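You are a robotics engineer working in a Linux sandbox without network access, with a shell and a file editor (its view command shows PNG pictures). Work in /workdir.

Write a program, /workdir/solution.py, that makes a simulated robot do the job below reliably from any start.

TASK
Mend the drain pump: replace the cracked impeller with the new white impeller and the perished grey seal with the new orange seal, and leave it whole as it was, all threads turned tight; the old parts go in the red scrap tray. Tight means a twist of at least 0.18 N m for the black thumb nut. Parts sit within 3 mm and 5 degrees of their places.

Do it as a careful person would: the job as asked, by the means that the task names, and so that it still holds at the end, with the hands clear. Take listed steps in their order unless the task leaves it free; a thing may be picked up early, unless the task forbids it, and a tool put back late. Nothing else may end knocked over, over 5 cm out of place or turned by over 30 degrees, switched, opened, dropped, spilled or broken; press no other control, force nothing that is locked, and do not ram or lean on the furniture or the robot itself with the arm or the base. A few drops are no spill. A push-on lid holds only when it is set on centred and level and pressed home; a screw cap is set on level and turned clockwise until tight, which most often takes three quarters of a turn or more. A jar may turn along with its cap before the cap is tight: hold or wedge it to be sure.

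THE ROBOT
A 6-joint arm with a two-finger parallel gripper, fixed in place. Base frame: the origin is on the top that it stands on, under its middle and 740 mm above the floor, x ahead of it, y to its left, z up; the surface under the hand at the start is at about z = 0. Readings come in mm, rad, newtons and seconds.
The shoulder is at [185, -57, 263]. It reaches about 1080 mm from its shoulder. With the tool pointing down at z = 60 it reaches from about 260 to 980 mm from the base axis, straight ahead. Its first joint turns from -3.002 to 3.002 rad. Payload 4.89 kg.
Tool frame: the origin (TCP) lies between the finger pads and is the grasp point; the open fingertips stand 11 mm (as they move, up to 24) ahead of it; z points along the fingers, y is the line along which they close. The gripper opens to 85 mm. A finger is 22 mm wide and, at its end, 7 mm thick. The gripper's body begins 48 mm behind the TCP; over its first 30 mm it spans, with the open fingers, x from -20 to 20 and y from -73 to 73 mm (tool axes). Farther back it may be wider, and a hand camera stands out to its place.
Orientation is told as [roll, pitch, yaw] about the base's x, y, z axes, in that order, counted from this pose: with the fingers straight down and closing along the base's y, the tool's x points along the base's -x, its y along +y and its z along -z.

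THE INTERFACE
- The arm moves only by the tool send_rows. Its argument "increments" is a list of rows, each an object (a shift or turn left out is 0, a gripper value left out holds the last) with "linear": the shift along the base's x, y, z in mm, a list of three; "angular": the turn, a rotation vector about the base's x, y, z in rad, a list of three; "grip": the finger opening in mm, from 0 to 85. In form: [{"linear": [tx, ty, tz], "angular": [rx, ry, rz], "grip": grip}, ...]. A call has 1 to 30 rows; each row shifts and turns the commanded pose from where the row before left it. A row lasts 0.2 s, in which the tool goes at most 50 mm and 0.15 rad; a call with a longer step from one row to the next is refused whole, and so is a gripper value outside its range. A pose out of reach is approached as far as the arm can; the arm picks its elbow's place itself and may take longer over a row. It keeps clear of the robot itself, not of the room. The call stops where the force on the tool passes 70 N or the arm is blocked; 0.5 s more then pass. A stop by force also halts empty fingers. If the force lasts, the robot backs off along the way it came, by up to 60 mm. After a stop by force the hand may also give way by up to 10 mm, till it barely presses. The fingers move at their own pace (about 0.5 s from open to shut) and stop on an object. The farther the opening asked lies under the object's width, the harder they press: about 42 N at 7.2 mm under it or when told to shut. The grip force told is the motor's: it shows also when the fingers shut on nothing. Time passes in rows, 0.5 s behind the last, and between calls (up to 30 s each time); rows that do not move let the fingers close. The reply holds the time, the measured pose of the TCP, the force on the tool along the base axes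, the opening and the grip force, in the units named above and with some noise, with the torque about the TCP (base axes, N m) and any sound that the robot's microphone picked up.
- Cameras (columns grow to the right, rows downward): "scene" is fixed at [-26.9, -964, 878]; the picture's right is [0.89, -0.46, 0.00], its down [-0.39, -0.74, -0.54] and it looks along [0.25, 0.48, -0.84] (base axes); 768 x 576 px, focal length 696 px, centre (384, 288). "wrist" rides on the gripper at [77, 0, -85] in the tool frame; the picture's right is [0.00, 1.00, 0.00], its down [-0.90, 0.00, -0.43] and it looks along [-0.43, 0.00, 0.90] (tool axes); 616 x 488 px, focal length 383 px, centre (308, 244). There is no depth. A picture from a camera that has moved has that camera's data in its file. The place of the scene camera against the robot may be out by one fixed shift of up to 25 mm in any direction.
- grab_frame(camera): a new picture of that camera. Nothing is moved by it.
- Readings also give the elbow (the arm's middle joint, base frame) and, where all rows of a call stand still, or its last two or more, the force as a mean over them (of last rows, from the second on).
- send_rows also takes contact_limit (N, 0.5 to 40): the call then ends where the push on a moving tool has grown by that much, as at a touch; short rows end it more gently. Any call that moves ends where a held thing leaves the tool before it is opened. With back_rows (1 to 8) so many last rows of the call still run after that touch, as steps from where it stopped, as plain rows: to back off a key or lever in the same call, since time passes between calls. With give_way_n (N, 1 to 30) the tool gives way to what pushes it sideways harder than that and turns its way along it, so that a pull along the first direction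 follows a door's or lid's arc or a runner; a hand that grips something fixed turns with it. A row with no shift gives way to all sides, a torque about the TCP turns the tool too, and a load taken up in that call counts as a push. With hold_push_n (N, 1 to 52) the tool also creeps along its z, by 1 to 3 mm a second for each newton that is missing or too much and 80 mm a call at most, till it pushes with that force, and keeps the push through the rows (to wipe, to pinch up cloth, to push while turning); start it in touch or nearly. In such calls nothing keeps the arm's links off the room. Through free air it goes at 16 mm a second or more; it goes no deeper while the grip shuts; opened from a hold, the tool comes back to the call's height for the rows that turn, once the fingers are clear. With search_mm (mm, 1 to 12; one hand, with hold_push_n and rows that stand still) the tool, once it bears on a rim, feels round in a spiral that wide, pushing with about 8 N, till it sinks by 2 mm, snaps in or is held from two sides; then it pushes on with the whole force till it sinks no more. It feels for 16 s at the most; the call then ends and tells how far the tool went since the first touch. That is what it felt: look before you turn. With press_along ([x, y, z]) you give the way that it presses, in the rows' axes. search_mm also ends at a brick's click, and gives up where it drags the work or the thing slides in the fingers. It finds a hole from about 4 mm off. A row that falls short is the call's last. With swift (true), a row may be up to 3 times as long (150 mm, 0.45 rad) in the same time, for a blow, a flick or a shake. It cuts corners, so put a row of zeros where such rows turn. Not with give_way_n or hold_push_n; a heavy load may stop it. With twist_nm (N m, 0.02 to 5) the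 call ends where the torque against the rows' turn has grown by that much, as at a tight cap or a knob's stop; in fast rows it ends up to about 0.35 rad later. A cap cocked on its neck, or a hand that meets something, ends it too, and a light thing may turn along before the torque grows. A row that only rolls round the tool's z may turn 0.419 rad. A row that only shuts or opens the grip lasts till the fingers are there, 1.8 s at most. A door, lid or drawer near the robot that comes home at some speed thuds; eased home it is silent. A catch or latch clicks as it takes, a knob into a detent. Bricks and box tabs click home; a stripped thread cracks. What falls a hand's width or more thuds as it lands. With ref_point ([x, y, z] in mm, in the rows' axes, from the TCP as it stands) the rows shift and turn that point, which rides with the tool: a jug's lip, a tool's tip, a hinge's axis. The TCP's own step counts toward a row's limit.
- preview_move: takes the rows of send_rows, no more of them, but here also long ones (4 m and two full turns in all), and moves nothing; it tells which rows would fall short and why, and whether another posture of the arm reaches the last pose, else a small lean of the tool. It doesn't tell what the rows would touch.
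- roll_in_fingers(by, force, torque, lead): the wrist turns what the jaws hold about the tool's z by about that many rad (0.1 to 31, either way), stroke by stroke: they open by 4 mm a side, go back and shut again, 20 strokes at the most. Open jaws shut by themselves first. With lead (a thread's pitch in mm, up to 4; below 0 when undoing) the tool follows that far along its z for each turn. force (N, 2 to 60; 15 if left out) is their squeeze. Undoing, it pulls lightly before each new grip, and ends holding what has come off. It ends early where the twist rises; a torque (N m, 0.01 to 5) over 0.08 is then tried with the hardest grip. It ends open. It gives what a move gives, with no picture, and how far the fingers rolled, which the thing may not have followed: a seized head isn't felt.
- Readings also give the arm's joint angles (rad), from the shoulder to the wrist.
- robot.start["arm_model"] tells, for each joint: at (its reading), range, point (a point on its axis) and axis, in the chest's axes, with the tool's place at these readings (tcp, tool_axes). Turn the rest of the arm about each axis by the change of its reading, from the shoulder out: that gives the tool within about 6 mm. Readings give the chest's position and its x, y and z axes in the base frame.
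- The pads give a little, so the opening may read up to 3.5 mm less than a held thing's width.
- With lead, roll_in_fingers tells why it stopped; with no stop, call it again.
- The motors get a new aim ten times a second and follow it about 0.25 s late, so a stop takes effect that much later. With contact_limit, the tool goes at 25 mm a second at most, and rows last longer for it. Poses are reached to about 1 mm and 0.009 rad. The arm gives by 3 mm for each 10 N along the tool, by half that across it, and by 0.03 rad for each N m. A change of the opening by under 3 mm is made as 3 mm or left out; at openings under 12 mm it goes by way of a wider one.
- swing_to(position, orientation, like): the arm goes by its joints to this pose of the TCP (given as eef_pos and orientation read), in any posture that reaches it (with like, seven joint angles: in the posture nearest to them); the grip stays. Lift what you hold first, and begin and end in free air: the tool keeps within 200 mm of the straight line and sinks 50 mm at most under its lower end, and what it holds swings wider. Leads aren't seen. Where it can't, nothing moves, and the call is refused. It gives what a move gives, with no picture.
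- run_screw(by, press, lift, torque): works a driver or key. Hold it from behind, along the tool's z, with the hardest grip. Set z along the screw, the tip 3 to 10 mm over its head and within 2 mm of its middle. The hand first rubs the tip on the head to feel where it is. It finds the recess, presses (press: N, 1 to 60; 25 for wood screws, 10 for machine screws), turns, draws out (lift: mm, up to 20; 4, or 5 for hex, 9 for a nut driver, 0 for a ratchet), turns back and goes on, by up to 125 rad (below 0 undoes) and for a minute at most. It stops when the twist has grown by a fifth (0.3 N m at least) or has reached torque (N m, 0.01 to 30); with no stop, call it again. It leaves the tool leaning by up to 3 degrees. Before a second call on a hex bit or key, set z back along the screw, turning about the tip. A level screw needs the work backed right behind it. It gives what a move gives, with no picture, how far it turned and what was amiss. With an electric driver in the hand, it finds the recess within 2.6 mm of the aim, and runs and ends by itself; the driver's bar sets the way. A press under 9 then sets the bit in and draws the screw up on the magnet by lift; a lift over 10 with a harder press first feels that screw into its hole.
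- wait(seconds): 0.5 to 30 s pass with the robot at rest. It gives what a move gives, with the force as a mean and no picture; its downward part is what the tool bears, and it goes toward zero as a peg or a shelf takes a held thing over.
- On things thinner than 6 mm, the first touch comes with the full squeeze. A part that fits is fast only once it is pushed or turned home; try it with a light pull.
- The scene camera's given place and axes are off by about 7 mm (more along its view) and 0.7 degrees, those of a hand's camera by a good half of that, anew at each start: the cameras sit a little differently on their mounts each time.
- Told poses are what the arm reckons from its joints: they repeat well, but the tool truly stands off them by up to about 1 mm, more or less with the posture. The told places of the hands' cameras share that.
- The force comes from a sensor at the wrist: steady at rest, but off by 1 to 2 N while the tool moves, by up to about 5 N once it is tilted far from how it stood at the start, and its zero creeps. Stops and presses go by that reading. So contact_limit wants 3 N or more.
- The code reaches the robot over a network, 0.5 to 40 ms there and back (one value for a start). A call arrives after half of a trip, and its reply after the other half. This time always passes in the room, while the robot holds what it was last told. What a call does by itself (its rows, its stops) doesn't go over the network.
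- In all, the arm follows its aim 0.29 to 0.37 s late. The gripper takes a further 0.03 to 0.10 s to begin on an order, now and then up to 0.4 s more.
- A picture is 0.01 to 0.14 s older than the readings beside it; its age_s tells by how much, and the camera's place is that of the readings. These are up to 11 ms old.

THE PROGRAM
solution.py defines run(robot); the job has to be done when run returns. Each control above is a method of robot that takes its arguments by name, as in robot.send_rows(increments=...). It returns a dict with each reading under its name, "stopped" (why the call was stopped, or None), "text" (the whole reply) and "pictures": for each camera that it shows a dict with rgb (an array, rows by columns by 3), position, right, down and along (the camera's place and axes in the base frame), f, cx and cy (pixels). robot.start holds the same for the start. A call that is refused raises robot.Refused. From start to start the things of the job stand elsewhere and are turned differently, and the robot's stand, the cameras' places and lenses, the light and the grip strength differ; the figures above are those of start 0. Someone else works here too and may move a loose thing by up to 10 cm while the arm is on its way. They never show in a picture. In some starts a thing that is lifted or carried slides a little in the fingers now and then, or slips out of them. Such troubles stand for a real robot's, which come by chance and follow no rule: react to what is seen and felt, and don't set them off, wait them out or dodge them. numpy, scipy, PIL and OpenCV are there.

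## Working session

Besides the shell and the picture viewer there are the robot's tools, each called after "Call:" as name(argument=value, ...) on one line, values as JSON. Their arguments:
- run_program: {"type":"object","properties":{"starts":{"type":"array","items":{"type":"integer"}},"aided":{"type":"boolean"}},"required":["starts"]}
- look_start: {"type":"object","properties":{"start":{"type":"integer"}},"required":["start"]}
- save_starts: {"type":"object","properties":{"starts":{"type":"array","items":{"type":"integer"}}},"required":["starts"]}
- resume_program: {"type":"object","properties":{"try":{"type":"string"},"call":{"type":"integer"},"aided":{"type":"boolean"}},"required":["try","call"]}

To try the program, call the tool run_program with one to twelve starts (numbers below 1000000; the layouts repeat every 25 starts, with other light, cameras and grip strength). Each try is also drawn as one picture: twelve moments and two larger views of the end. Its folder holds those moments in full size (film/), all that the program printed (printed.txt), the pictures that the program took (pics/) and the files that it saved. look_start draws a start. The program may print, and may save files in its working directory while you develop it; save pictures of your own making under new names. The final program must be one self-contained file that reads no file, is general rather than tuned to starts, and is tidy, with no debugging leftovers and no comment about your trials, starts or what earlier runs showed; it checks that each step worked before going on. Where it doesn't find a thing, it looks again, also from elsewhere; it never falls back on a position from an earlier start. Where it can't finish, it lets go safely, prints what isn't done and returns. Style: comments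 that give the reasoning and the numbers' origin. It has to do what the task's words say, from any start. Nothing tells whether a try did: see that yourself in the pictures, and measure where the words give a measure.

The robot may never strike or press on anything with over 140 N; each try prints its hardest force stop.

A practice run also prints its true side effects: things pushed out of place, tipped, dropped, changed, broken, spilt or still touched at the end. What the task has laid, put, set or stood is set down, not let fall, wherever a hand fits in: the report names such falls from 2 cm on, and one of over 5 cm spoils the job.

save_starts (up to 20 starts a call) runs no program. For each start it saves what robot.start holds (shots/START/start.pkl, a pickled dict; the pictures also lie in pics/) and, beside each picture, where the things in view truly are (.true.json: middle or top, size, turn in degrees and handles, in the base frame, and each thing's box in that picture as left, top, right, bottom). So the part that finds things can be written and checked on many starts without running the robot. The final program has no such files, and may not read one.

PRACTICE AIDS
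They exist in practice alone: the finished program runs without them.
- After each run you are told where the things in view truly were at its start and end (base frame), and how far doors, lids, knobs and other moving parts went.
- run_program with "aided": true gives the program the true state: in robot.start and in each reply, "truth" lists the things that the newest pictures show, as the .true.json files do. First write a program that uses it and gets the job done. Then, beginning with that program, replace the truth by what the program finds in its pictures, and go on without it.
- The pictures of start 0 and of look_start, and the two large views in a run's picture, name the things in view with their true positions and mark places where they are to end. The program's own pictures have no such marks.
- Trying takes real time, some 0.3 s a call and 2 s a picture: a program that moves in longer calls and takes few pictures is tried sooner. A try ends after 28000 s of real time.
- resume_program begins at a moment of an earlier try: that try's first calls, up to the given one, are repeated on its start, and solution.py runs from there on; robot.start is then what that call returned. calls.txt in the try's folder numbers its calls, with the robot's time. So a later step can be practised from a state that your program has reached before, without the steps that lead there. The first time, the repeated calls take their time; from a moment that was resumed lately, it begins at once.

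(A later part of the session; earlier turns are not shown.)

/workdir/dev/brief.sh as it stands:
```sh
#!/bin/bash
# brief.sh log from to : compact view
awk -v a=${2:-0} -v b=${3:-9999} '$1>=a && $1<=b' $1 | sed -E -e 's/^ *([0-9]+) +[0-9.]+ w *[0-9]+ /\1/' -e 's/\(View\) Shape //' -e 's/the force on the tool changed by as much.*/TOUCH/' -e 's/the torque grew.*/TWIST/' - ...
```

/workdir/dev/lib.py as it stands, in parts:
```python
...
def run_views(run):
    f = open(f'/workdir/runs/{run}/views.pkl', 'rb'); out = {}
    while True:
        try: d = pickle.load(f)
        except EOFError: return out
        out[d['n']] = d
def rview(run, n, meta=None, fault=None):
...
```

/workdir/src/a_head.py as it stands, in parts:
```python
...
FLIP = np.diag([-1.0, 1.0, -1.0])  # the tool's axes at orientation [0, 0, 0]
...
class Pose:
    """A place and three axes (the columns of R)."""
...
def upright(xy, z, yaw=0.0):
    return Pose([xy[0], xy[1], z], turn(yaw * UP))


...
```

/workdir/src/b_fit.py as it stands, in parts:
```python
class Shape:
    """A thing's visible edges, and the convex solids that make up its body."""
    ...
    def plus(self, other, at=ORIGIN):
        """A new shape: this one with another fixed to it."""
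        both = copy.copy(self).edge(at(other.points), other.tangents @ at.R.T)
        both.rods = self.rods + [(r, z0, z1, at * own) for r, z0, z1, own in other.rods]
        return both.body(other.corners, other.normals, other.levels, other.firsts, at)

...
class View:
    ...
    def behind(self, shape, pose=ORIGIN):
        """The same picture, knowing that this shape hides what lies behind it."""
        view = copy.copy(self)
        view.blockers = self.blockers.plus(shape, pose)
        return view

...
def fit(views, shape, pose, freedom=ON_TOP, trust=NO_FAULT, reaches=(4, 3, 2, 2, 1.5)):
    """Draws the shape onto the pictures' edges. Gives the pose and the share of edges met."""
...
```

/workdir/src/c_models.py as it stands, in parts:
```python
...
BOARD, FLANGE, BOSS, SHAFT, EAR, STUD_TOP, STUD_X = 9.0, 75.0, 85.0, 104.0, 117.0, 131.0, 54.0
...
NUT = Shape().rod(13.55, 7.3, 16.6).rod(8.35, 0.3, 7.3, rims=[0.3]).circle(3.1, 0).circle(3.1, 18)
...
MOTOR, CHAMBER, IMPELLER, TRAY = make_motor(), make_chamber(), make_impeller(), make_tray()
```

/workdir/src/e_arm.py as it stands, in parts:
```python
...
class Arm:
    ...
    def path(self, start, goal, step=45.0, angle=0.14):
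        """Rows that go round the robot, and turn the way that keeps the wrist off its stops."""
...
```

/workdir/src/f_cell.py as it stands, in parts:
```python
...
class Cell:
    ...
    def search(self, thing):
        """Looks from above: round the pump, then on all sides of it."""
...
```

```bash
cd /workdir; cat > dev/t15.py <<'EOF'
exec(open('/workdir/dev/lib.py').read())
import re
def pose_of(s):
    x, y, z, yaw = re.search(r'<(\S+) (\S+) (\S+) y(\S+) ', s).groups(); return upright((float(x), float(y)), float(z), float(yaw))
A=[];B=[];C=[]
for run in sorted(glob.glob('/workdir/runs/02[12]_*')):
    run = os.path.basename(run); meta = run_views(run); L = open(f'/workdir/runs/{run}/log.txt').read().split('\n')
    stage = ''; out = []
    for i, l in enumerate(L):
        if '> put_on' in l or '> tighten' in l or '> inspect' in l or '> put_aside' in l: stage = l.split('> ')[1]
        if '> follow pump' in l: pump = pose_of(L[i + 1].split('->')[1])
        if '> on_seat' in l and 'nut' in l and 'inspect' not in stage:
            n = int(l.split()[0]); v = rview(run, n, meta); x = STUD_X if 'first' in l else -STUD_X
            z = EAR + (6 if 'put_on' in stage else 0.5)
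            full = MOTOR.plus(CHAMBER, Pose([0, 0, FLANGE]))
            nut, s = fit([v.behind(full, pump)], NUT, pump * Pose([x, 0, z]), (2, 2, 0.3, 0, 0, 0))
            cover = Shape().plus(CHAMBER, Pose([0, 0, FLANGE])).plus(NUT, Pose([x, 0, z])).plus(NUT, Pose([-x, 0, z]))
            m, sm = fit([v.behind(cover, pump)], MOTOR, pump)
            nut2, s2 = max((fit([v.behind(full, pump)], NUT, pump * Pose([x, 0, EAR + up]), (0.3, 0.3, 2, 0, 0, 0)) for up in (0, 3, 6)), key=lambda f: f[1])
            a = np.linalg.norm((nut.p - pump([x, 0, 0]))[:2]); b = np.linalg.norm((nut.p - m([x, 0, 0]))[:2])
            if 'aside' not in stage: A.append(a); B.append(b)
            C.append((s2, nut2.p[2] - z))
            out.append('%.1f/%.1f(%.2f %.2f %.2f)' % (a, b, s, sm, s2))
    print(run, ' '.join(out[:8]))
print(np.mean(A), np.percentile(A, 95), np.mean(B), np.percentile(B, 95)); C = np.array(C); print(np.percentile(C, [0, 5, 50, 95, 100], axis=0))
EOF
python3 dev/t15.py
```

```text
021_start13 0.8/1.3(0.78 0.88 0.77) 0.5/0.7(0.78 0.98 0.78) 0.7/0.9(0.85 0.81 0.85) 0.3/0.4(0.87 1.00 0.87) 0.6/0.9(0.77 0.78 0.77) 0.1/0.6(0.80 0.99 0.80) 0.3/1.1(0.87 0.78 0.87) 0.2/0.8(0.84 1.00 0.84)
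021_start16 0.8/0.7(0.82 0.85 0.82) 0.6/0.5(0.78 0.99 0.78) 0.5/0.3(0.83 0.88 0.84) 0.8/0.5(0.85 0.97 0.85) 0.4/0.8(0.74 0.88 0.74) 0.7/0.7(0.79 0.96 0.79) 0.2/0.8(0.78 0.90 0.79) 0.6/0.6(0.87 0.96 0.87)
022_start15 1.5/2.1(0.75 0.86 0.79) 0.6/0.7(0.79 0.85 0.79) 1.3/1.7(0.77 0.80 0.76) 1.3/1.8(0.74 0.84 0.73) 1.3/1.8(0.74 0.84 0.76) 1.3/1.8(0.79 0.85 0.82) 1.4/1.6(0.70 0.78 0.68) 1.5/2.1(0.77 0.85 0.78)
022_start17 0.5/0.8(0.76 0.87 0.76) 0.5/0.4(0.76 0.98 0.76) 0.1/0.6(0.83 0.86 0.83) 0.3/0.1(0.89 0.99 0.89) 0.3/0.8(0.80 0.87 0.80) 0.7/0.4(0.79 0.99 0.79) 0.1/0.9(0.85 0.86 0.85) 0.3/0.4(0.79 0.99 0.79)
022_start18 0.5/1.0(0.79 0.83 0.82) 0.5/0.5(0.82 0.98 0.82) 0.9/1.2(0.89 0.86 0.90) 0.4/0.2(0.84 1.00 0.85) 0.6/0.8(0.67 0.84 0.70) 0.3/0.1(0.89 0.99 0.90) 0.1/1.6(0.78 0.85 0.78) 0.8/0.4(0.83 1.00 0.82)
022_start19 0.9/1.0(0.79 0.93 0.79) 0.9/0.7(0.83 0.98 0.80) 0.4/0.6(0.78 0.90 0.78) 0.3/0.6(0.89 0.96 0.88) 0.4/0.5(0.72 0.92 0.77) 0.7/0.6(0.91 0.98 0.93) 0.3/0.5(0.83 0.91 0.83) 0.7/0.6(0.94 0.94 0.95)
022_start20 0.7/1.2(0.79 0.85 0.80) 0.5/0.3(0.80 1.00 0.83) 0.3/0.6(0.82 0.89 0.84) 0.3/0.2(0.93 0.96 0.93) 0.7/0.8(0.77 0.86 0.78) 0.6/0.3(0.79 0.94 0.79) 0.1/0.8(0.87 0.88 0.87) 1.1/0.2(0.83 0.98 0.82)
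022_start21 1.0/1.4(0.88 0.92 0.83) 0.9/1.0(0.80 1.00 0.80) 1.3/1.7(0.88 0.82 0.88) 0.8/0.8(0.91 0.97 0.91) 1.2/1.5(0.84 0.85 0.85) 0.9/0.8(0.85 0.97 0.84) 0.8/1.9(0.83 0.85 0.83) 0.3/1.2(0.81 0.97 0.80)
022_start22 0.5/0.6(0.84 0.78 0.83) 0.4/0.3(0.79 0.83 0.79) 1.1/0.7(0.91 0.87 0.90) 1.2/0.9(0.88 0.86 0.88) 1.2/0.8(0.93 0.89 0.93) 1.2/0.8(0.91 0.89 0.90) 1.3/0.9(0.91 0.89 0.90) 1.2/1.0(0.90 0.90 0.89)
022_start23 0.8/0.9(0.74 0.88 0.74) 0.4/0.3(0.79 0.98 0.79) 1.0/1.0(0.76 0.83 0.76) 0.3/0.2(0.91 0.98 0.91) 0.8/0.8(0.67 0.84 0.71) 0.3/0.5(0.77 0.96 0.77) 0.6/1.2(0.74 0.81 0.74) 0.1/0.3(0.85 0.98 0.85)
022_start24 0.8/0.8(0.74 0.84 0.78) 0.6/0.4(0.76 0.99 0.76) 0.6/0.6(0.81 0.80 0.80) 0.4/0.3(0.85 0.93 0.85) 0.3/0.3(0.74 0.82 0.75) 0.3/0.6(0.79 0.92 0.78) 0.1/0.6(0.78 0.82 0.79) 0.3/0.3(0.93 0.95 0.93)
022_start3 1.1/1.3(0.83 0.93 0.83) 0.9/1.0(0.82 0.95 0.80) 1.4/1.6(0.79 0.86 0.79) 1.0/1.0(0.79 0.97 0.79) 1.1/1.2(0.82 0.85 0.84) 0.8/0.8(0.82 0.95 0.84) 0.6/1.9(0.83 0.82 0.83) 0.2/0.8(0.85 0.94 0.85)
022_start8 0.3/0.6(0.77 0.90 0.76) 0.3/0.4(0.78 0.97 0.78) 1.0/0.9(0.80 0.82 0.80) 1.5/0.8(0.89 0.94 0.88) 0.2/1.3(0.77 0.83 0.74) 1.7/0.6(0.82 0.95 0.83) 0.3/1.2(0.74 0.80 0.72) 1.1/0.4(0.79 0.96 0.79)
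022_start9 0.9/0.9(0.81 0.88 0.81) 1.0/0.9(0.78 0.98 0.78) 0.4/0.8(0.83 0.79 0.82) 0.3/0.9(0.84 0.97 0.85) 0.3/0.6(0.71 0.83 0.74) 0.5/0.7(0.85 0.94 0.85) 0.1/1.0(0.77 0.84 0.77) 0.6/0.8(0.91 0.99 0.91)
0.6070366160972221 1.345815502074445 0.8272319115416065 1.8185740346615982
[[ 0.68 -1.82]
 [ 0.74 -0.72]
 [ 0.82  0.44]
 [ 0.93  1.36]
 [ 0.95  2.66]]
```

```bash
cd /workdir; n=$(grep -n "> wrench second" runs/022_start8/log.txt | sed -n 2p | cut -d: -f1); sed -n "$n,+34p" runs/022_start8/log.txt | cut -c1-200
```

```text
 621  848.4 w2450  > wrench second thumb nut 0.25 0.04
 621  848.4 w2450   > reach_nut second thumb nut -2.85
 621  848.4 w2450    > line_up pump 38
 622  849.6 w2452     . 3r [222.3, -587.5, 200.9] [0.004, 0.004, 1.32] F[-0.4, -0.2, -0.8] Tz-0.01 g37.5/0 j-2.84   
 623  851.0 w2454     . 4r [254.1, -484.5, 201.2] [-0.002, 0.0, 1.397] F[0.1, -0.1, -0.3] Tz0.00 g37.5/0 j-2.85   
 624  852.4 w2456     . 2r [253.5, -484.1, 181.6] [-0.002, -0.002, 1.405] F[-0.3, 0.0, -0.2] Tz0.00 g37.5/0 j-2.85  {'contact_limit': 10} 
 625  852.4 w2457     . picture wrist
 625  852.4 w2457     > follow pump View
 625  852.4 w2457      = fit (View) Shape <238.2 -535.8 0.0 y-1.863 l0.000> -> (<238.3 -536.1 0.0 y-1.864 l0.000>, 0.72)
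 625  852.4 w2457     < follow True
 625  852.4 w2457    < line_up View
 625  852.4 w2457    > on_seat second thumb nut View
 625  852.4 w2457     = fit (View) Shape <253.9 -484.4 117.0 y-1.864 l0.000> (0, 0, 2, 0, 0, 0.00) -> (<253.9 -484.4 118.5 y-1.864 l0.000>, 0.65)
 625  852.4 w2457     = fit (View) Shape <253.9 -484.4 120.0 y-1.864 l0.000> (0, 0, 2, 0, 0, 0.00) -> (<253.9 -484.4 118.5 y-1.864 l0.000>, 0.65)
 625  852.4 w2457     = fit (View) Shape <253.9 -484.4 123.0 y-1.864 l0.000> (0, 0, 2, 0, 0, 0.00) -> (<253.9 -484.4 122.5 y-1.864 l0.000>, 0.39)
 625  852.4 w2457    < on_seat <253.9 -484.4 118.5 y-1.864 l0.000>
 625  852.4 w2457    > lower <253.9 -484.4 148.5 y1.400 l0.000>v
 626  854.6 w2460     . 7r [254.4, -483.7, 156.4] [0.003, 0.005, 1.396] F[-0.4, -0.3, -0.3] Tz0.01 g37.5/0 j-2.84  {'contact_limit': 5.0} 
 627  855.6 w2461     . 2r [253.4, -484.6, 151.2] [-0.002, -0.003, 1.405] F[-0.6, -0.2, -0.1] Tz0.00 g37.5/0 j-2.86  {'contact_limit': 5.0} 
 628  856.6 w2463     . 2r [254.2, -483.9, 149.0] [-0.002, -0.003, 1.396] F[-0.5, -0.3, 0.1] Tz0.00 g37.5/0 j-2.85  {'contact_limit': 5.0} 
 628  856.6 w2463    < lower False
 628  856.6 w2463   < reach_nut 1.46
 628  856.6 w2463   > regrip second thumb nut -2.85 -1
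 629  857.4 w2464    . 1r [254.2, -485.4, 146.0] [0.003, 0.003, 1.396] F[-0.4, -0.5, 0.1] Tz0.01 g37.5/0 j-2.84   
 630  858.2 w2465    . 1r [254.3, -483.8, 146.0] [0.003, 0.004, 1.405] F[-0.2, -0.2, 0.1] Tz-0.01 g37.5/0 j-2.85   
 631  859.1 w2466    . 1r [253.4, -484.7, 145.7] [-0.001, -0.003, 1.405] F[0.1, 0.3, -0.3] Tz0.00 g37.5/0 j-2.86   
 632  860.1 w2472    . 1r [253.3, -484.7, 145.8] [-0.002, -0.004, 1.398] F[-0.5, 0.19, 0.13] Tz-0.07 g26.1/45 j-2.85   
 633  862.7 w2490   . 10r [253.3, -484.7, 145.7] [-0.002, -0.004, 1.396] F[-0.73, 0.24, 0.4] Tz0.07 g26.1/44 j-2.85   
 634  867.3 w2519   . 30r [252.9, -484.4, 145.8] [0.0, -0.003, 1.047] F[-0.3, -0.8, -0.2] Tz-0.21 g26.1/45 j-2.50 in row 10: the torque grew by the amount asked; the  {'twist_nm': 0.32} 
 634  867.3 w2519       TRUTH black thumb nut [([254.0, -483.0, 126.0], 45.0, 0)]
 635  868.3 w2521   . 1r [252.9, -484.4, 145.8] [0.0, -0.003, 1.058] F[-0.11, -0.28, -0.81] Tz-0.01 g38.1/0 j-2.51   
 635  868.3 w2521  > wrench first thumb nut 0.30 0.04
 635  868.3 w2521   > reach_nut first thumb nut -2.85
 635  868.3 w2521    > line_up pump 38
 636  869.5 w2523     . 3r [252.9, -484.0, 200.3] [0.0, -0.003, 1.058] F[0.0, -0.2, -0.8] Tz-0.02 g38.1/0 j-2.51   
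```

```bash
cd /workdir; cat > dev/t16.py <<'EOF'
exec(open('/workdir/dev/lib.py').read())
import re
def pose_of(s):
    x, y, z, yaw = re.search(r'<(\S+) (\S+) (\S+) y(\S+) ', s).groups(); return upright((float(x), float(y)), float(z), float(yaw))
E=[]
for run in sorted(glob.glob('/workdir/runs/02[12]_*')):
    run = os.path.basename(run); meta = run_views(run); L = open(f'/workdir/runs/{run}/log.txt').read().split('\n')
    stage = ''; out = []
    for i, l in enumerate(L):
        if '> put_on' in l or '> tighten' in l or '> inspect' in l or '> put_aside' in l: stage = l.split('> ')[1]
        if '> follow pump' in l: pump = pose_of(L[i + 1].split('->')[1])
        if '> on_seat' in l and 'nut' in l and ('tighten' in stage or 'aside' in stage):
            g = [q for q in L[i:i + 22] if re.search(r' g2[5-7]\.\d/[3-5]\d', q)]
            if not g: continue
            m = re.search(r'r (\[.*?\]) (\[.*?\]) F(\[.*?\])', g[0]); p, o, F = (np.array(eval(q)) for q in m.groups())
            y = (Rotation.from_euler('xyz', o).as_matrix() @ FLIP)[:, 1]
            n = int(l.split()[0]); v = rview(run, n, meta); x = STUD_X if 'first' in l else -STUD_X
            full = MOTOR.plus(CHAMBER, Pose([0, 0, FLANGE]))
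            nut2, s2 = max((fit([v.behind(full, pump)], NUT, pump * Pose([x, 0, EAR + up]), (0.3, 0.3, 2, 0, 0, 0)) for up in (0, 3, 6)), key=lambda f: f[1])
            E.append(((pump([x, 0, 0]) - p)[:2] @ y[:2], (nut2.p - p)[:2] @ y[:2], F @ y))
            out.append('%.1f/%.1f/%.0fN' % E[-1])
    print(run, ' '.join(out))
E = np.array(E); print(E.mean(0), E.std(0))
EOF
python3 dev/t16.py
```

```text
021_start13 -0.1/0.1/0N -0.2/-0.1/2N -0.1/0.1/2N -0.1/-0.2/2N -0.0/0.1/2N -0.0/-0.2/1N -0.2/-0.1/2N -0.2/-0.4/1N
021_start16 -0.1/0.1/1N -0.1/-0.0/-1N -0.3/-0.1/1N 0.0/-0.0/0N -0.0/0.1/1N 0.2/0.3/1N 0.1/0.2/-2N -0.1/-0.1/-2N
022_start15 0.8/0.4/-2N 0.5/0.4/-0N
022_start17 0.2/0.3/-1N -0.1/-0.1/0N -0.1/-0.1/1N 0.3/-0.1/-1N -0.2/-0.2/-0N 0.1/-0.0/-1N 0.0/-0.1/-1N 0.1/-0.2/-0N
022_start18 -0.2/-0.1/-0N -0.0/0.0/1N -0.4/-0.3/1N -0.1/-0.1/-1N 0.1/0.1/-1N 0.2/-0.1/-3N -0.3/-0.1/-1N 0.0/-0.0/2N
022_start19 -0.1/0.1/1N -0.2/-0.1/-2N 0.1/0.2/0N -0.6/0.1/2N -0.1/0.1/2N -0.2/0.0/-1N -0.3/0.2/1N -0.3/-0.1/2N -0.7/-0.2/3N -0.2/0.0/1N -0.8/-0.2/1N
022_start20 0.3/0.4/1N 0.3/0.4/-2N 0.1/0.2/-1N -0.0/0.1/0N -0.1/-0.0/-2N -0.4/0.2/2N 0.2/0.3/1N -0.5/0.3/2N -0.1/0.1/-1N -0.7/-0.1/1N
022_start21 -0.2/0.0/1N -0.9/-0.7/-0N -0.6/-0.4/0N -0.2/-0.1/0N -0.5/-0.2/1N -0.2/-0.1/3N -0.1/0.2/2N -0.4/-0.2/1N
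022_start22 -0.1/0.0/-1N -0.3/-0.1/-0N
022_start23 -0.2/-0.1/0N -0.2/-0.2/0N 0.0/0.3/1N -0.4/-0.2/0N -0.3/-0.0/1N 0.0/0.1/2N -0.0/0.2/-0N -0.1/0.1/2N
022_start24 -0.3/-0.2/2N -0.2/-0.2/1N 0.3/0.3/0N -0.4/-0.1/0N -0.2/-0.2/1N -0.2/0.1/2N -0.2/-0.2/-0N -0.2/-0.0/0N
022_start3 -0.6/-0.4/1N -0.4/-0.3/2N 0.5/0.2/-1N -0.0/0.0/-1N -0.0/-0.0/1N -0.3/-0.2/1N 0.1/0.1/1N -0.3/-0.2/2N
022_start8 -0.1/0.1/-0N -0.2/-0.1/2N -0.4/-0.2/1N -0.3/0.0/2N -0.3/-0.2/2N -0.5/-0.4/1N -0.3/-0.1/2N -0.5/-0.3/2N
022_start9 0.1/0.3/1N 0.2/0.2/-2N -0.1/0.1/-1N -0.3/-0.1/0N -0.4/-0.3/1N -0.5/-0.3/1N -0.1/0.1/1N -0.1/-0.0/1N
[-0.15 -0.02  0.54] [0.27 0.2  1.22]
```

```bash
cd /workdir; n=$(grep -n "> discard perished" runs/022_start15/log.txt | head -1 | awk '{print $2}'); m=$(grep -n "> put_on new imp" runs/022_start15/log.txt | head -1 | awk '{print $2}'); W=170 dev/brief.sh runs/022_start15/log.txt $((n+20)) $m | grep -v -E "< follow|= fit.*0.03,0.03" | head -190
```

```text
232    . 2r [191.3,-506.8,114.7] [-0.002,0.002,-1.463] F[-1.1,0.5,0.0] Tz0.00 g16.5/0 j-0.11   
233   . 2r [191.5,-506.9,114.7] [-0.002,0.002,-1.454] F[-0.67,-0.16,0.14] Tz0.00 g6.8/44 j-0.12   
233       TRUTH perished grey seal [([167.0,-510.0,89.0],-85.0,0)]
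233   > lift perished seal Grasp <167.0 -509.5 83.7 y-1.458 l0.004>
234     = fit <0.2 -24.2 31.0 y0.004 l0.006>v (1,0.50,0,0,0,0) -> (<1.1 -24.7 31.0 y0.004 l0.006>v,0.91)
235     . 10r [191.3,-506.5,139.2] [-0.002,0.002,-1.454] F[-1.0,0.2,-1.0] Tz0.00 g0.0/32 j-0.12 in row 10: the held thing left the tool; the command  
235         TRUTH perished grey seal [([169.0,-509.0,87.0],-86.0,12)]
236     . 3r [191.3,-506.4,139.0] [-0.002,0.002,-1.454] F[-0.97,0.14,-1.18] Tz0.00 g0.0/32 j-0.12   
236    ! feel Dropped('the part slipped from the fingers')
236   ! lift Dropped('the part slipped from the fingers')
236  ! close_on Dropped('the part slipped from the fingers')
236 ! pull_seal Dropped('the part slipped from the fingers')
236! discard Dropped('the part slipped from the fingers')
236> recover Lost
236 > withdraw 
237  . 1r [191.3,-506.4,139.0] [-0.002,0.002,-1.454] F[-0.99,0.14,-1.16] Tz-0.01 g6.0/0 j-0.12   
238  . 3r [191.5,-506.4,200.9] [-0.002,0.002,-1.454] F[-0.8,0.8,-1.0] Tz-0.03 g6.0/0 j-0.12   
238 > locate perished seal
239  . 17r [167.8,-510.3,254.7] [-0.003,-0.004,0.725] F[-1.3,0.3,-0.5] Tz-0.01 g0.0/35 j-2.35   
241  . 13r [167.5,-510.3,214.9] [0.005,0.0,-0.819] F[-0.7,-0.1,0.1] Tz0.00 g0.0/36 j-0.81   
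243  . 13r [167.6,-510.3,214.9] [-0.002,0.004,-2.426] F[-1.3,-0.6,-0.3] Tz-0.01 g0.0/36 j0.80   
245  . 13r [167.6,-509.8,255.2] [0.0,-0.004,2.309] F[-0.8,-0.2,-0.8] Tz-0.01 g0.0/35 j2.35   
246  = hunt <167.6 -509.4 80.0 y-0.062 l0.200> 1.21 cpu 9
246  > found perished seal <167.6 -509.4 80.0 y-0.062 l0.200> <166.5 -508.1 108.0 y-1.458 l0.004>
246> discard perished seal
246 > pick_up perished seal
247   . preview ok
247  < best (<184.2 -527.4 113.0 y-2.514 l0.050>v,Grasp)
247  > line_up perished seal 16
248   . 12r [185.2,-526.1,207.4] [0.002,-0.043,-2.512] F[-0.5,0.8,-0.5] Tz0.02 g16.0/0 j0.94   
249   . 6r [186.1,-526.3,148.1] [-0.004,-0.054,-2.513] F[-0.7,0.6,0.0] Tz0.01 g16.0/0 j0.95   
250    = fit <167.6 -509.4 80.0 y0.628 l0.200> -> (<167.8 -509.0 80.0 y0.475 l0.200>,0.84)
251   . 2r [182.9,-528.8,147.9] [0.001,-0.05,-2.671] F[-0.7,0.4,-0.2] Tz0.01 g16.0/0 j1.10   
252    = fit <167.8 -509.0 80.0 y0.475 l0.200> -> (<167.9 -508.8 80.0 y0.512 l0.200>,0.87)
252  > close_on perished seal Grasp <182.2 -528.6 113.0 y-2.630 l0.050>v <167.9 -508.8 80.0 y0.512 l0.200>
253    . 7r [183.1,-528.4,120.7] [0.0,-0.05,-2.627] F[-0.5,0.4,-0.3] Tz0.02 g16.0/0 j1.05   
254    . 2r [182.1,-528.3,116.8] [0.001,-0.05,-2.627] F[-0.4,0.5,0.5] Tz0.00 g16.0/0 j1.05   
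255    . 3r [182.5,-529.0,113.9] [0.001,-0.05,-2.627] F[-0.2,-0.5,2.7] Tz0.04 g15.5/0 j1.05   
256   . 2r [182.4,-529.0,113.6] [0.002,-0.051,-2.636] F[-0.02,-1.09,2.62] Tz0.01 g6.5/43 j1.06   
256       TRUTH perished grey seal [([168.0,-509.0,87.0],-84.0,12)]
256   > lift perished seal Grasp <167.9 -508.8 80.0 y0.512 l0.200>
257     = fit <-1.2 -24.3 33.7 y3.136 l0.149>v (1,0.50,0,0,0,0) -> (<-2.3 -25.2 33.7 y3.136 l0.149>v,0.89)
257     = fit <-6.2 -26.5 32.7 y3.136 l0.449>v (2,1,2,0.02,0.05,0) -> (<-4.5 -25.6 28.8 y3.136 l0.432>v,0.68)
257     = fit <-2.3 -24.9 33.7 y3.136 l0.149>v (2,1,2,0.02,0.05,0) -> (<-1.9 -24.5 32.2 y3.135 l0.167>v,0.87)
257     = fit <-7.3 -27.1 35.7 y3.136 l0.449>v (2,1,2,0.02,0.05,0) -> (<-6.1 -26.6 32.4 y3.136 l0.429>v,0.67)
257     = fit <-6.1 -26.5 36.2 y3.136 l0.349>v (2,1,2,0.02,0.05,0) -> (<-5.1 -26.1 33.8 y3.136 l0.319>v,0.61)
258     . 10r [182.7,-528.7,137.7] [0.002,-0.051,-2.634] F[-1.0,0.4,-1.0] Tz0.00 g4.5/40 j1.06   
258         TRUTH pump motor [([166.0,-511.0,70.0],-84.0,0)]
258         TRUTH cracked impeller [([173.0,-739.0,25.0],-89.0,0)]
258         TRUTH perished grey seal [([162.0,-513.0,106.0],-71.0,22)]
258    < feel False
258 > lay_in_tray 28
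259   . preview ok
259  < best (<154.2 -686.6 50.9 y2.088 l0.001>v)
259  > line_up scrap tray
260   . 3r [182.3,-528.6,213.6] [0.0,-0.051,-2.636] F[-1.1,-0.2,-1.0] Tz0.00 g4.5/40 j1.06   
260       TRUTH perished grey seal [([162.0,-513.0,182.0],-70.0,22)]
261   . 13r [154.6,-686.7,213.5] [-0.002,0.003,2.098] F[-0.8,0.3,-0.7] Tz0.00 g4.5/40 j2.56   
261       TRUTH perished grey seal [([171.0,-668.0,182.0],-160.0,19)]
262   . 5r [153.6,-686.2,170.5] [0.004,-0.005,2.08] F[-0.8,0.6,-0.3] Tz0.01 g4.5/40 j2.57   
262       TRUTH perished grey seal [([170.0,-668.0,139.0],-161.0,20)]
263    = fit <-2.3 -25.2 33.7 y3.136 l0.149>v (1,0.50,0,0,0,0) -> (<-2.3 -24.7 33.7 y3.136 l0.149>v,0.41)
263    = fit <-12.5 -24.6 41.4 y3.136 l0.449>v (2,1,2,0.02,0.05,0) -> (<-12.3 -24.8 41.2 y3.136 l0.457>v,0.72)
263    = fit <-11.3 -24.0 38.4 y3.136 l0.449>v (2,1,2,0.02,0.05,0) -> (<-12.3 -24.8 41.2 y3.136 l0.457>v,0.73)
263    = fit <-11.9 -24.6 42.0 y3.136 l0.349>v (2,1,2,0.02,0.05,0) -> (<-12.3 -24.8 41.2 y3.137 l0.457>v,0.73)
263    = fit <-10.6 -23.4 39.0 y3.136 l0.349>v (2,1,2,0.02,0.05,0) -> (<-12.3 -24.8 41.2 y3.137 l0.456>v,0.73)
263    = fit <174.6 -700.9 9.0 y1.546 l0.000> -> (<174.7 -701.4 9.0 y1.545 l0.000>,1.00)
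264   . 3r [153.7,-686.6,257.3] [0.004,-0.005,2.082] F[-0.6,0.8,-0.9] Tz0.00 g4.5/39 j2.57   
264       TRUTH perished grey seal [([170.0,-668.0,226.0],-161.0,20)]
265   . 4r [139.3,-650.0,256.3] [0.028,0.312,2.086] F[-0.6,0.3,-0.7] Tz0.05 g4.5/40 j2.51   
265       TRUTH perished grey seal [([160.0,-641.0,223.0],-165.0,14)]
266   . 9r [139.5,-650.5,175.6] [0.033,0.303,2.096] F[-0.2,1.2,0.2] Tz0.04 g4.5/39 j2.50   
266       TRUTH perished grey seal [([160.0,-641.0,143.0],-164.0,14)]
267    = fit <-12.3 -24.8 41.2 y3.136 l0.457>v (1,0.50,0,0,0,0) -> (<-12.3 -24.5 41.2 y3.136 l0.457>v,0.71)
267    = fit <174.7 -701.4 9.0 y1.545 l0.000> -> (<174.3 -701.3 9.0 y1.545 l0.000>,1.00)
268  . 8r [147.7,-669.9,108.5] [0.028,0.311,2.085] F[-1.1,0.5,-0.1] Tz0.08 g4.5/40 j2.52   
268      TRUTH perished grey seal [([168.0,-660.0,76.0],-165.0,13)]
268  > set_down <174.6 -672.6 17.2 y-1.049 l0.149> tray
269    . 10r [152.9,-682.4,70.8] [0.028,0.311,2.085] F[-0.8,0.7,-0.2] Tz0.05 g4.5/40 j2.54   
269        TRUTH perished grey seal [([174.0,-673.0,38.0],-165.0,13)]
270    . 2r [154.5,-683.5,66.5] [0.024,0.299,2.084] F[-1.4,1.0,0.4] Tz0.07 g4.5/40 j2.54   
270        TRUTH perished grey seal [([175.0,-674.0,34.0],-165.0,13)]
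271    . 3r [153.3,-683.2,63.4] [0.033,0.302,2.088] F[-0.7,1.0,0.2] Tz0.05 g4.5/40 j2.54   
271        TRUTH perished grey seal [([174.0,-673.0,30.0],-165.0,13)]
272    . 10r [153.4,-683.6,48.8] [0.032,0.302,2.086] F[-1.8,0.4,1.3] Tz0.06 g4.0/40 j2.54   
272        TRUTH cracked impeller [([175.0,-737.0,25.0],-89.0,0)]
272        TRUTH perished grey seal [([175.0,-673.0,20.0],-163.0,3)]
272        TRUTH tray [([176.0,-699.0,13.0],-91.0,None)]
272        TRUTH red scrap tray [([176.0,-699.0,23.0],-91.0,0)]
272   < feel False
272  ! set_down Mishap("the perished seal didn't come to rest where it should")
272 ! lay_in_tray Mishap("the perished seal didn't come to rest where it should")
272! discard Mishap("the perished seal didn't come to rest where it should")
272> recover Mishap
272 > withdraw 
273  . 5r [153.4,-683.2,210.0] [0.033,0.302,2.088] F[-1.1,1.0,-0.6] Tz0.05 g4.0/40 j2.54   
273      TRUTH perished grey seal [([175.0,-672.0,181.0],-163.0,3)]
273 > survey 
274  . 4r [153.4,-682.9,335.9] [0.033,0.302,2.088] F[-0.8,1.6,-0.7] Tz0.02 g4.0/40 j2.54   
274      TRUTH perished grey seal [([175.0,-672.0,307.0],-163.0,3)]
275  . 6r [144.4,-490.5,409.8] [0.002,0.446,2.307] F[-0.8,1.0,0.5] Tz0.03 g4.0/40 j2.16   {'out of reach,approached as far as the arm can': "row 5 (row 5: the arm would m
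275      TRUTH perished grey seal [([166.0,-477.0,382.0],-150.0,9)]
276   = fit <-12.3 -24.5 41.2 y3.136 l0.457>v (1,0.50,0,0,0,0) -> (<-11.6 -25.0 41.2 y3.136 l0.457>v,0.38)
276   = fit <-15.2 -29.8 41.2 y3.136 l0.457>v (2,1,2,0.02,0.05,0) -> (<-16.0 -30.2 43.0 y3.136 l0.442>v,0.81)
276   = fit <-14.0 -28.6 38.2 y3.136 l0.457>v (2,1,2,0.02,0.05,0) -> (<-15.8 -30.1 42.7 y3.136 l0.444>v,0.81)
276   = fit <-13.1 -28.6 39.3 y3.133 l0.357>v (2,1,2,0.02,0.05,0) -> (<-15.7 -30.1 42.5 y3.135 l0.438>v,0.80)
276   = fit <-16.5 -30.5 44.2 y3.136 l0.457>v (2,1,2,0.02,0.05,0) -> (<-16.4 -30.6 43.7 y3.136 l0.452>v,0.79)
277  . 13r [143.5,-532.4,412.8] [-0.004,0.441,-2.424] F[0.0,0.6,0.2] Tz-0.07 g4.0/40 j0.59   
277      TRUTH perished grey seal [([130.0,-510.0,385.0],-61.0,9)]
278   = fit <-16.0 -30.2 43.0 y3.136 l0.442>v (1,0.50,0,0,0,0) -> (<-15.8 -30.4 43.0 y3.136 l0.442>v,0.80)
279  . 13r [189.4,-534.3,411.9] [0.002,0.445,-0.824] F[-1.3,-0.4,-1.1] Tz-0.11 g4.0/40 j-0.59   
279      TRUTH perished grey seal [([167.0,-548.0,384.0],31.0,9)]
280   = fit <-15.8 -30.4 43.0 y3.136 l0.442>v (1,0.50,0,0,0,0) -> (<-15.4 -29.8 43.0 y3.136 l0.442>v,0.74)
281  . 13r [191.7,-488.2,411.6] [0.005,0.441,0.731] F[-1.7,0.6,-1.5] Tz0.12 g4.0/40 j-2.17   
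281      TRUTH perished grey seal [([205.0,-510.0,384.0],120.0,9)]
282   = fit <-15.4 -29.8 43.0 y3.136 l0.442>v (1,0.50,0,0,0,0) -> (<-15.5 -29.8 43.0 y3.136 l0.442>v,0.60)
282   = fit <-13.7 -28.6 41.4 y3.135 l0.342>v (2,1,2,0.02,0.05,0) -> (<-9.2 -25.5 33.5 y3.134 l0.289>v,0.84)
282   = fit <-14.9 -29.8 44.4 y3.135 l0.342>v (2,1,2,0.02,0.05,0) -> (<-9.2 -25.5 33.5 y3.134 l0.290>v,0.84)
282   = fit <-18.8 -32.3 47.3 y3.137 l0.542>v (2,1,2,0.02,0.05,0) -> (<-16.6 -30.6 43.8 y3.136 l0.434>v,0.53)
282   = fit <-20.1 -33.0 50.3 y3.137 l0.542>v (2,1,2,0.02,0.05,0) -> (<-18.8 -32.2 47.2 y3.137 l0.518>v,0.62)
282   = fit <167.1 -510.7 0.0 y-1.458 l0.000> -> (<165.9 -510.7 0.0 y-1.464 l0.000>,0.97)
282   = fit <174.3 -701.3 9.0 y1.545 l0.000> -> (<175.6 -698.5 9.0 y1.544 l0.000>,0.78)
282   = fit <35.7 -510.0 0.0 y1.046 l0.000> -> (<35.7 -510.0 0.0 y1.046 l0.000>,0.00)
282   = fit <35.7 -510.0 0.0 y1.046 l0.000> -> (<35.7 -510.0 0.0 y1.046 l0.000>,0.00)
282   = fit <35.7 -510.0 0.0 y1.046 l0.000> -> (<35.7 -510.0 0.0 y1.046 l0.000>,0.00)
282   = fit <35.7 -510.0 0.0 y1.046 l0.000> -> (<35.7 -510.0 0.0 y1.046 l0.000>,0.00)
282   = fit <35.7 -510.0 0.0 y1.046 l0.000> -> (<34.8 -509.0 0.0 y1.046 l0.000>,0.90)
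282   = fit <307.3 -566.8 9.0 y-1.572 l0.000> -> (<306.2 -566.6 9.0 y-1.571 l0.000>,0.87)
282   = fit <286.8 -321.8 9.0 y-1.567 l0.000> -> (<287.7 -321.5 9.0 y-1.570 l0.000>,0.82)
282   = fit <174.6 -242.1 9.0 y0.131 l0.000> -> (<174.6 -242.1 9.0 y0.131 l0.000>,0.00)
282   = fit <174.6 -242.1 9.0 y0.131 l0.000> -> (<174.6 -242.1 9.0 y0.131 l0.000>,0.00)
282   = fit <174.6 -242.1 9.0 y0.131 l0.000> -> (<174.5 -241.9 9.0 y0.133 l0.000>,0.85)
282   = fit <319.2 -467.6 9.0 y-0.002 l0.000> -> (<319.8 -467.6 9.0 y-0.002 l0.000>,0.97)
282> discard perished seal
282 > lay_in_tray 28
283   . preview ok
283  < best (<195.4 -688.9 54.5 y-2.626 l0.002>v)
283  > line_up scrap tray
284   . 29r [195.6,-689.4,271.3] [0.003,0.002,-2.628] F[-0.2,0.5,-0.6] Tz0.00 g4.0/40 j1.06   
284       TRUTH perished grey seal [([176.0,-671.0,244.0],-72.0,17)]
285   . 10r [195.2,-688.3,174.7] [0.003,0.002,-2.628] F[-0.7,0.0,0.1] Tz0.00 g4.0/40 j1.06   
285       TRUTH perished grey seal [([176.0,-670.0,148.0],-72.0,17)]
286    = fit <-9.2 -25.5 33.5 y3.134 l0.289>v (1,0.50,0,0,0,0) -> (<-9.4 -26.0 33.5 y3.134 l0.289>v,0.95)
286    = fit <175.6 -698.5 9.0 y1.544 l0.000> -> (<175.9 -698.3 9.0 y1.542 l0.000>,1.00)
287  . 8r [196.0,-688.8,104.0] [-0.005,-0.004,-2.628] F[-1.2,0.2,0.2] Tz0.01 g4.0/39 j1.06   
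287      TRUTH perished grey seal [([176.0,-671.0,77.0],-72.0,17)]
287  > set_down <175.2 -671.2 21.0 y0.521 l0.289> tray
288    . 10r [196.2,-689.0,65.2] [0.002,0.002,-2.628] F[-0.5,0.0,-0.6] Tz-0.01 g4.0/40 j1.06   
288        TRUTH perished grey seal [([177.0,-671.0,38.0],-72.0,17)]
289    . 2r [196.4,-688.9,59.8] [0.002,0.002,-2.628] F[-1.0,0.4,-0.4] Tz0.03 g4.0/40 j1.06   
289        TRUTH perished grey seal [([177.0,-671.0,33.0],-72.0,17)]
290    . 2r [195.7,-689.6,56.6] [0.002,0.002,-2.628] F[-0.8,0.4,-0.2] Tz0.01 g4.0/40 j1.06   
290        TRUTH perished grey seal [([177.0,-672.0,30.0],-72.0,17)]
291    . 10r [196.1,-689.9,52.5] [0.002,0.002,-2.628] F[-0.5,0.1,-0.3] Tz0.01 g4.0/40 j1.06 in row 6: TOUCH
291        TRUTH cracked impeller [([175.0,-736.0,25.0],-89.0,0)]
291        TRUTH perished grey seal [([177.0,-672.0,26.0],-72.0,17)]
291   < feel True
291   > let_go tray <175.2 -671.2 21.0 y0.521 l0.289>
292     . 2r [196.1,-690.0,52.7] [0.002,0.002,-2.628] F[-0.56,0.05,-0.38] Tz0.00 g4.0/40 j1.06   
293    . 1r [195.3,-689.5,52.6] [0.007,-0.005,-2.628] F[-0.71,0.06,-0.02] Tz0.01 g14.0/0 j1.06   
293        TRUTH perished grey seal [([174.0,-673.0,19.0],-73.0,0)]
294    . 4r [195.8,-689.1,87.8] [0.007,-0.005,-2.628] F[-0.7,0.2,-0.4] Tz-0.02 g14.0/0 j1.06   
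294   > locate perished seal
295    . 4r [195.6,-689.0,201.6] [0.007,-0.005,-2.628] F[-0.7,-0.1,0.1] Tz-0.01 g14.0/0 j1.06   
296    . 11r [175.7,-669.7,254.0] [0.002,0.003,2.335] F[-0.6,-0.1,-0.9] Tz0.00 g0.0/35 j2.35   
298    . 13r [175.9,-669.8,215.7] [-0.003,-0.002,-2.398] F[0.2,-0.1,-0.2] Tz0.01 g0.0/35 j0.80   
300    . 13r [174.7,-669.7,215.0] [-0.002,-0.002,-0.799] F[-0.4,0.2,0.1] Tz-0.01 g0.0/35 j-0.80   
302    . 13r [174.9,-669.9,254.7] [-0.002,0.004,0.751] F[-0.8,0.1,-0.3] Tz0.00 g0.0/35 j-2.35   
303    = hunt <174.0 -672.3 25.3 y-0.002 l0.011>v 1.07 cpu 4
303    > found perished seal <174.0 -672.3 25.3 y-0.002 l0.011>v <175.2 -671.2 21.0 y0.521 l0.289>
303> put_on new seal
303 > fetch new seal
303  > pick_up new seal
304    . preview ok
304   < best (<298.8 -455.4 39.3 y1.045 l0.000>v,Grasp)
304   > line_up new seal 16
305    . 8r [297.7,-455.6,200.6] [0.003,0.002,1.046] F[-0.8,0.0,-0.5] Tz-0.01 g16.0/0 j-2.40   
306    . 13r [299.7,-455.5,74.2] [-0.004,0.0,1.045] F[-0.8,0.3,0.4] Tz0.01 g16.0/0 j-2.40   
307     = fit <319.8 -467.6 9.0 y-0.002 l0.000> -> (<319.7 -468.1 9.0 y-0.018 l0.000>,0.99)
307   > close_on new seal Grasp <298.9 -455.5 39.3 y1.030 l0.000>v <319.7 -468.1 9.0 y-0.018 l0.000>
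308     . 7r [298.8,-455.9,47.5] [0.005,0.0,1.028] F[-0.8,0.3,0.0] Tz0.02 g16.0/0 j-2.38   
309     . 2r [299.1,-455.1,42.4] [-0.003,0.0,1.028] F[-0.8,-0.2,0.0] Tz0.00 g16.0/0 j-2.38   
310     . 3r [298.8,-455.9,39.0] [-0.003,0.0,1.028] F[-0.3,0.0,0.1] Tz0.00 g16.0/0 j-2.38   
311    . 2r [298.9,-456.0,39.0] [0.005,0.0,1.036] F[-0.73,-0.21,0.28] Tz0.01 g6.8/44 j-2.39   
311        TRUTH new orange seal [([319.0,-469.0,15.0],124.0,0)]
311    > lift new seal Grasp <319.7 -468.1 9.0 y-0.018 l0.000>
312      = fit <-0.2 -24.3 29.9 y1.054 l0.005>v (1,0.50,0,0,0,0) -> (<0.6 -24.3 29.9 y1.054 l0.005>v,0.97)
313      . 10r [298.9,-455.5,64.0] [0.005,0.0,1.036] F[-0.3,0.1,-0.7] Tz-0.01 g6.8/44 j-2.39   
313          TRUTH new orange seal [([320.0,-468.0,40.0],124.0,0)]
313     < feel False
```

```bash
cd /workdir; m=$(grep -n "> put_on new imp" runs/022_start15/log.txt | head -1 | awk '{print $2}'); W=150 dev/brief.sh runs/022_start15/log.txt 314 $m | grep -v -E "< follow|= fit.*0.03,0.03" | head -90
```

```text
314   . 5r [298.7,-455.6,204.2] [0.002,-0.005,1.037] F[-0.1,0.0,-0.9] Tz-0.01 g6.8/43 j-2.39   
314       TRUTH new orange seal [([320.0,-468.0,181.0],124.0,1)]
315   . 19r [230.3,-492.5,204.5] [0.005,-0.003,-0.566] F[0.2,0.1,-0.2] Tz-0.01 g0.0/36 j-0.93 in row 12: the held thing left the tool; the command  
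315       TRUTH new orange seal [([401.0,-378.0,37.0],145.0,101)]
316   . 3r [230.3,-492.5,204.4] [0.006,-0.003,-0.564] F[0.04,0.27,-0.44] Tz-0.02 g0.0/36 j-0.94   
316       TRUTH new orange seal [([378.0,-359.0,15.0],144.0,180)]
316  ! line_up Dropped('the part slipped from the fingers')
316 ! insert Dropped('the part slipped from the fingers')
316! put_on Dropped('the part slipped from the fingers')
316> recover Lost
316 > withdraw 
317  . 1r [230.3,-492.5,204.4] [0.006,-0.003,-0.564] F[0.03,0.29,-0.43] Tz-0.02 g6.0/0 j-0.94   
317 > locate new seal
318  . 11r [215.0,-514.2,255.3] [-0.002,0.0,0.815] F[-0.3,0.5,-0.4] Tz-0.02 g0.0/35 j-2.35   
320  . 13r [215.5,-514.0,214.6] [0.0,0.0,-0.728] F[-1.0,0.0,0.1] Tz-0.01 g0.0/35 j-0.80   
322  . 13r [215.5,-513.9,214.3] [-0.002,0.0,-2.326] F[-0.5,-0.1,-0.4] Tz0.00 g0.0/35 j0.80   
324  . 13r [215.6,-514.1,256.0] [0.002,0.0,2.403] F[-0.4,0.0,-0.8] Tz-0.02 g0.0/36 j2.35   
325  = hunt None 0.00 cpu 55
326  . 7r [358.5,-321.4,254.6] [0.0,-0.003,2.798] F[-0.7,-0.1,-0.4] Tz-0.01 g0.0/35 j2.35   
328  . 13r [360.0,-322.7,214.6] [0.002,0.002,-1.93] F[-1.1,-0.2,-0.3] Tz0.01 g0.0/35 j0.80   
330  . 13r [359.1,-322.3,214.5] [-0.003,0.0,-0.328] F[-0.7,-0.1,0.1] Tz-0.01 g0.0/35 j-0.80   
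332  . 13r [359.0,-322.2,255.7] [-0.002,0.003,1.215] F[-0.7,-0.5,-0.6] Tz-0.02 g0.0/35 j-2.35   
333  = hunt <377.8 -358.6 9.0 y2.073 l0.013> 1.44 cpu 4
333  > found new seal <377.8 -358.6 9.0 y2.073 l0.013> <217.0 -512.6 174.4 y-1.618 l0.003>
333> put_on new seal
333 > fetch new seal
333  > pick_up new seal
334    . preview ok
334   < best (<378.0 -334.3 39.3 y-0.006 l0.000>v,Grasp)
334   > line_up new seal 16
335    . 10r [377.6,-334.0,200.7] [0.009,0.0,-0.004] F[-0.8,0.6,0.3] Tz0.00 g16.0/0 j-1.10   
336    . 13r [377.0,-333.7,74.4] [-0.004,-0.003,-0.01] F[-1.0,0.5,-0.2] Tz0.00 g16.0/0 j-1.10   
337     = fit <377.9 -358.6 9.0 y1.041 l0.000> -> (<377.8 -358.7 9.0 y1.042 l0.000>,0.97)
337   > close_on new seal Grasp <378.0 -334.4 39.3 y-0.005 l0.000>v <377.8 -358.7 9.0 y1.042 l0.000>
338     . 7r [378.4,-334.3,46.9] [-0.002,-0.004,-0.002] F[-1.2,0.4,-0.2] Tz-0.01 g16.0/0 j-1.10   
339     . 2r [378.5,-334.5,42.8] [0.002,0.005,-0.002] F[-0.8,0.7,0.5] Tz-0.01 g16.0/0 j-1.10   
340     . 3r [377.1,-334.8,39.3] [-0.004,-0.003,-0.01] F[-0.2,1.1,0.2] Tz-0.01 g16.0/0 j-1.10   
341    . 2r [377.1,-334.8,39.4] [-0.002,-0.003,-0.01] F[-0.58,0.65,0.34] Tz-0.01 g6.8/44 j-1.10   
341        TRUTH new orange seal [([377.0,-359.0,15.0],142.0,180)]
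341    > lift new seal Grasp <377.8 -358.7 9.0 y1.042 l0.000>
342      = fit <-0.9 -24.3 30.5 y-1.052 l0.004>v (1,0.50,0,0,0,0) -> (<0.2 -24.2 30.5 y-1.052 l0.004>v,0.93)
343      . 11r [377.2,-334.5,64.6] [-0.002,-0.003,-0.01] F[-1.0,0.2,-0.5] Tz-0.03 g6.8/44 j-1.10   
343          TRUTH new orange seal [([377.0,-359.0,40.0],142.0,180)]
343     < feel False
343 > insert new seal 85.00
343  > line_up pump
344   . 5r [377.3,-334.3,203.3] [-0.002,-0.003,-0.01] F[-0.8,0.4,-0.5] Tz-0.01 g6.8/43 j-1.10   
344       TRUTH new orange seal [([377.0,-359.0,179.0],142.0,180)]
345   . 12r [189.9,-508.4,202.9] [0.002,-0.003,-1.466] F[-0.7,0.3,-0.5] Tz0.00 g6.8/44 j-0.11   
345       TRUTH new orange seal [([165.0,-512.0,179.0],58.0,180)]
346   . 8r [189.8,-508.5,129.6] [-0.005,0.002,-1.473] F[-0.3,0.4,-0.3] Tz-0.01 g6.8/44 j-0.10   
346       TRUTH new orange seal [([165.0,-512.0,105.0],58.0,179)]
347    = fit <0.2 -24.2 30.5 y-1.052 l0.004>v (1,0.50,0,0,0,0) -> (<0.2 -24.2 30.5 y-1.052 l0.004>v,0.97)
347    = fit <165.9 -510.7 0.0 y-1.464 l0.000> -> (<166.4 -510.7 0.0 y-1.459 l0.000>,0.81)
348   . 2r [191.3,-508.1,125.4] [-0.001,-0.011,-1.464] F[-1.3,0.1,0.2] Tz-0.01 g6.8/44 j-0.11   
348       TRUTH new orange seal [([167.0,-512.0,101.0],58.0,179)]
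349   . 2r [190.1,-508.7,120.1] [-0.005,0.002,-1.464] F[-1.0,0.6,0.4] Tz-0.02 g6.8/43 j-0.11   
349       TRUTH new orange seal [([165.0,-512.0,96.0],58.0,179)]
350   . 2r [190.6,-507.8,117.9] [0.004,-0.004,-1.464] F[-1.3,-0.4,0.4] Tz0.00 g6.8/43 j-0.12   
350       TRUTH new orange seal [([166.0,-511.0,94.0],58.0,180)]
351   . 8r [190.5,-508.5,112.1] [0.002,-0.004,-1.464] F[-1.4,0.2,0.2] Tz0.00 g6.8/43 j-0.11 in row 8: TOUCH
351       TRUTH new orange seal [([166.0,-512.0,88.0],58.0,180)]
351  < feel True
351  > let_go pump
352    . 2r [190.6,-508.0,112.2] [0.002,-0.005,-1.464] F[-2.32,-1.12,-0.18] Tz0.01 g6.8/43 j-0.11   
352        TRUTH new orange seal [([166.0,-511.0,88.0],58.0,180)]
353    . 1r [190.2,-507.7,112.3] [0.004,-0.004,-1.464] F[0.2,-1.1,0.0] Tz0.03 g6.8/43 j-0.12   
353        TRUTH new orange seal [([166.0,-511.0,88.0],59.0,180)]
354    . 2r [190.2,-507.7,112.3] [0.004,-0.004,-1.464] F[-1.47,0.33,0.1] Tz0.02 g6.8/43 j-0.12   
354        TRUTH new orange seal [([166.0,-511.0,88.0],58.0,180)]
355   . 1r [190.2,-507.7,112.3] [0.004,-0.004,-1.464] F[-1.5,0.76,0.08] Tz0.00 g14.0/0 j-0.12   
356   . 4r [189.9,-507.7,147.1] [0.004,-0.004,-1.464] F[-0.9,-0.2,-0.4] Tz-0.03 g14.0/0 j-0.12   
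356 > press_home new seal 42
356  > line_up pump 42
357   . 3r [189.9,-507.5,200.7] [0.004,-0.004,-1.464] F[-1.0,0.5,-1.1] Tz-0.03 g14.0/0 j-0.12   
358   . 2r [166.9,-511.0,200.5] [-0.005,0.002,-1.454] F[-0.1,0.4,-0.3] Tz-0.02 g42.0/0 j-0.17   
359   . 6r [166.1,-510.6,145.3] [0.002,-0.002,-1.464] F[-0.7,0.6,0.2] Tz0.00 g42.0/0 j-0.16   
360    = fit <166.4 -510.7 0.0 y-1.459 l0.000> -> (<166.2 -511.0 0.0 y-1.459 l0.000>,0.62)
360    = fit <166.4 -511.6 0.0 y-1.459 l0.000> -> (<166.3 -511.9 0.0 y-1.459 l0.000>,0.63)
360  > on_seat new seal View
360  < on_seat <165.8 -510.0 82.6 y-1.459 l0.009>
361   . 5r [166.3,-511.8,126.8] [-0.005,0.003,-1.456] F[-1.3,0.8,0.5] Tz0.00 g42.0/0 j-0.17   
362   . 2r [166.3,-512.0,122.9] [0.002,-0.002,-1.464] F[-1.4,0.4,0.2] Tz-0.02 g42.0/0 j-0.16   
363   . 3r [166.4,-511.9,119.7] [0.002,-0.002,-1.454] F[-0.7,0.3,-0.1] Tz0.00 g42.0/0 j-0.17   
364   . 9r [166.4,-512.1,113.9] [0.002,-0.002,-1.456] F[-1.6,0.4,0.4] Tz0.00 g42.0/0 j-0.17 in row 7: TOUCH
364       TRUTH new orange seal [([166.0,-511.0,86.0],59.0,180)]
364  < feel True
364  > press 47
365   . 3r [166.2,-512.1,113.8] [0.003,-0.004,-1.456] F[0.65,0.48,4.88] Tz-0.01 g42.0/1 j-0.17   
366   . 3r [166.2,-512.5,112.9] [0.002,-0.004,-1.456] F[-1.45,2.29,7.93] Tz0.00 g42.0/0 j-0.17   
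```

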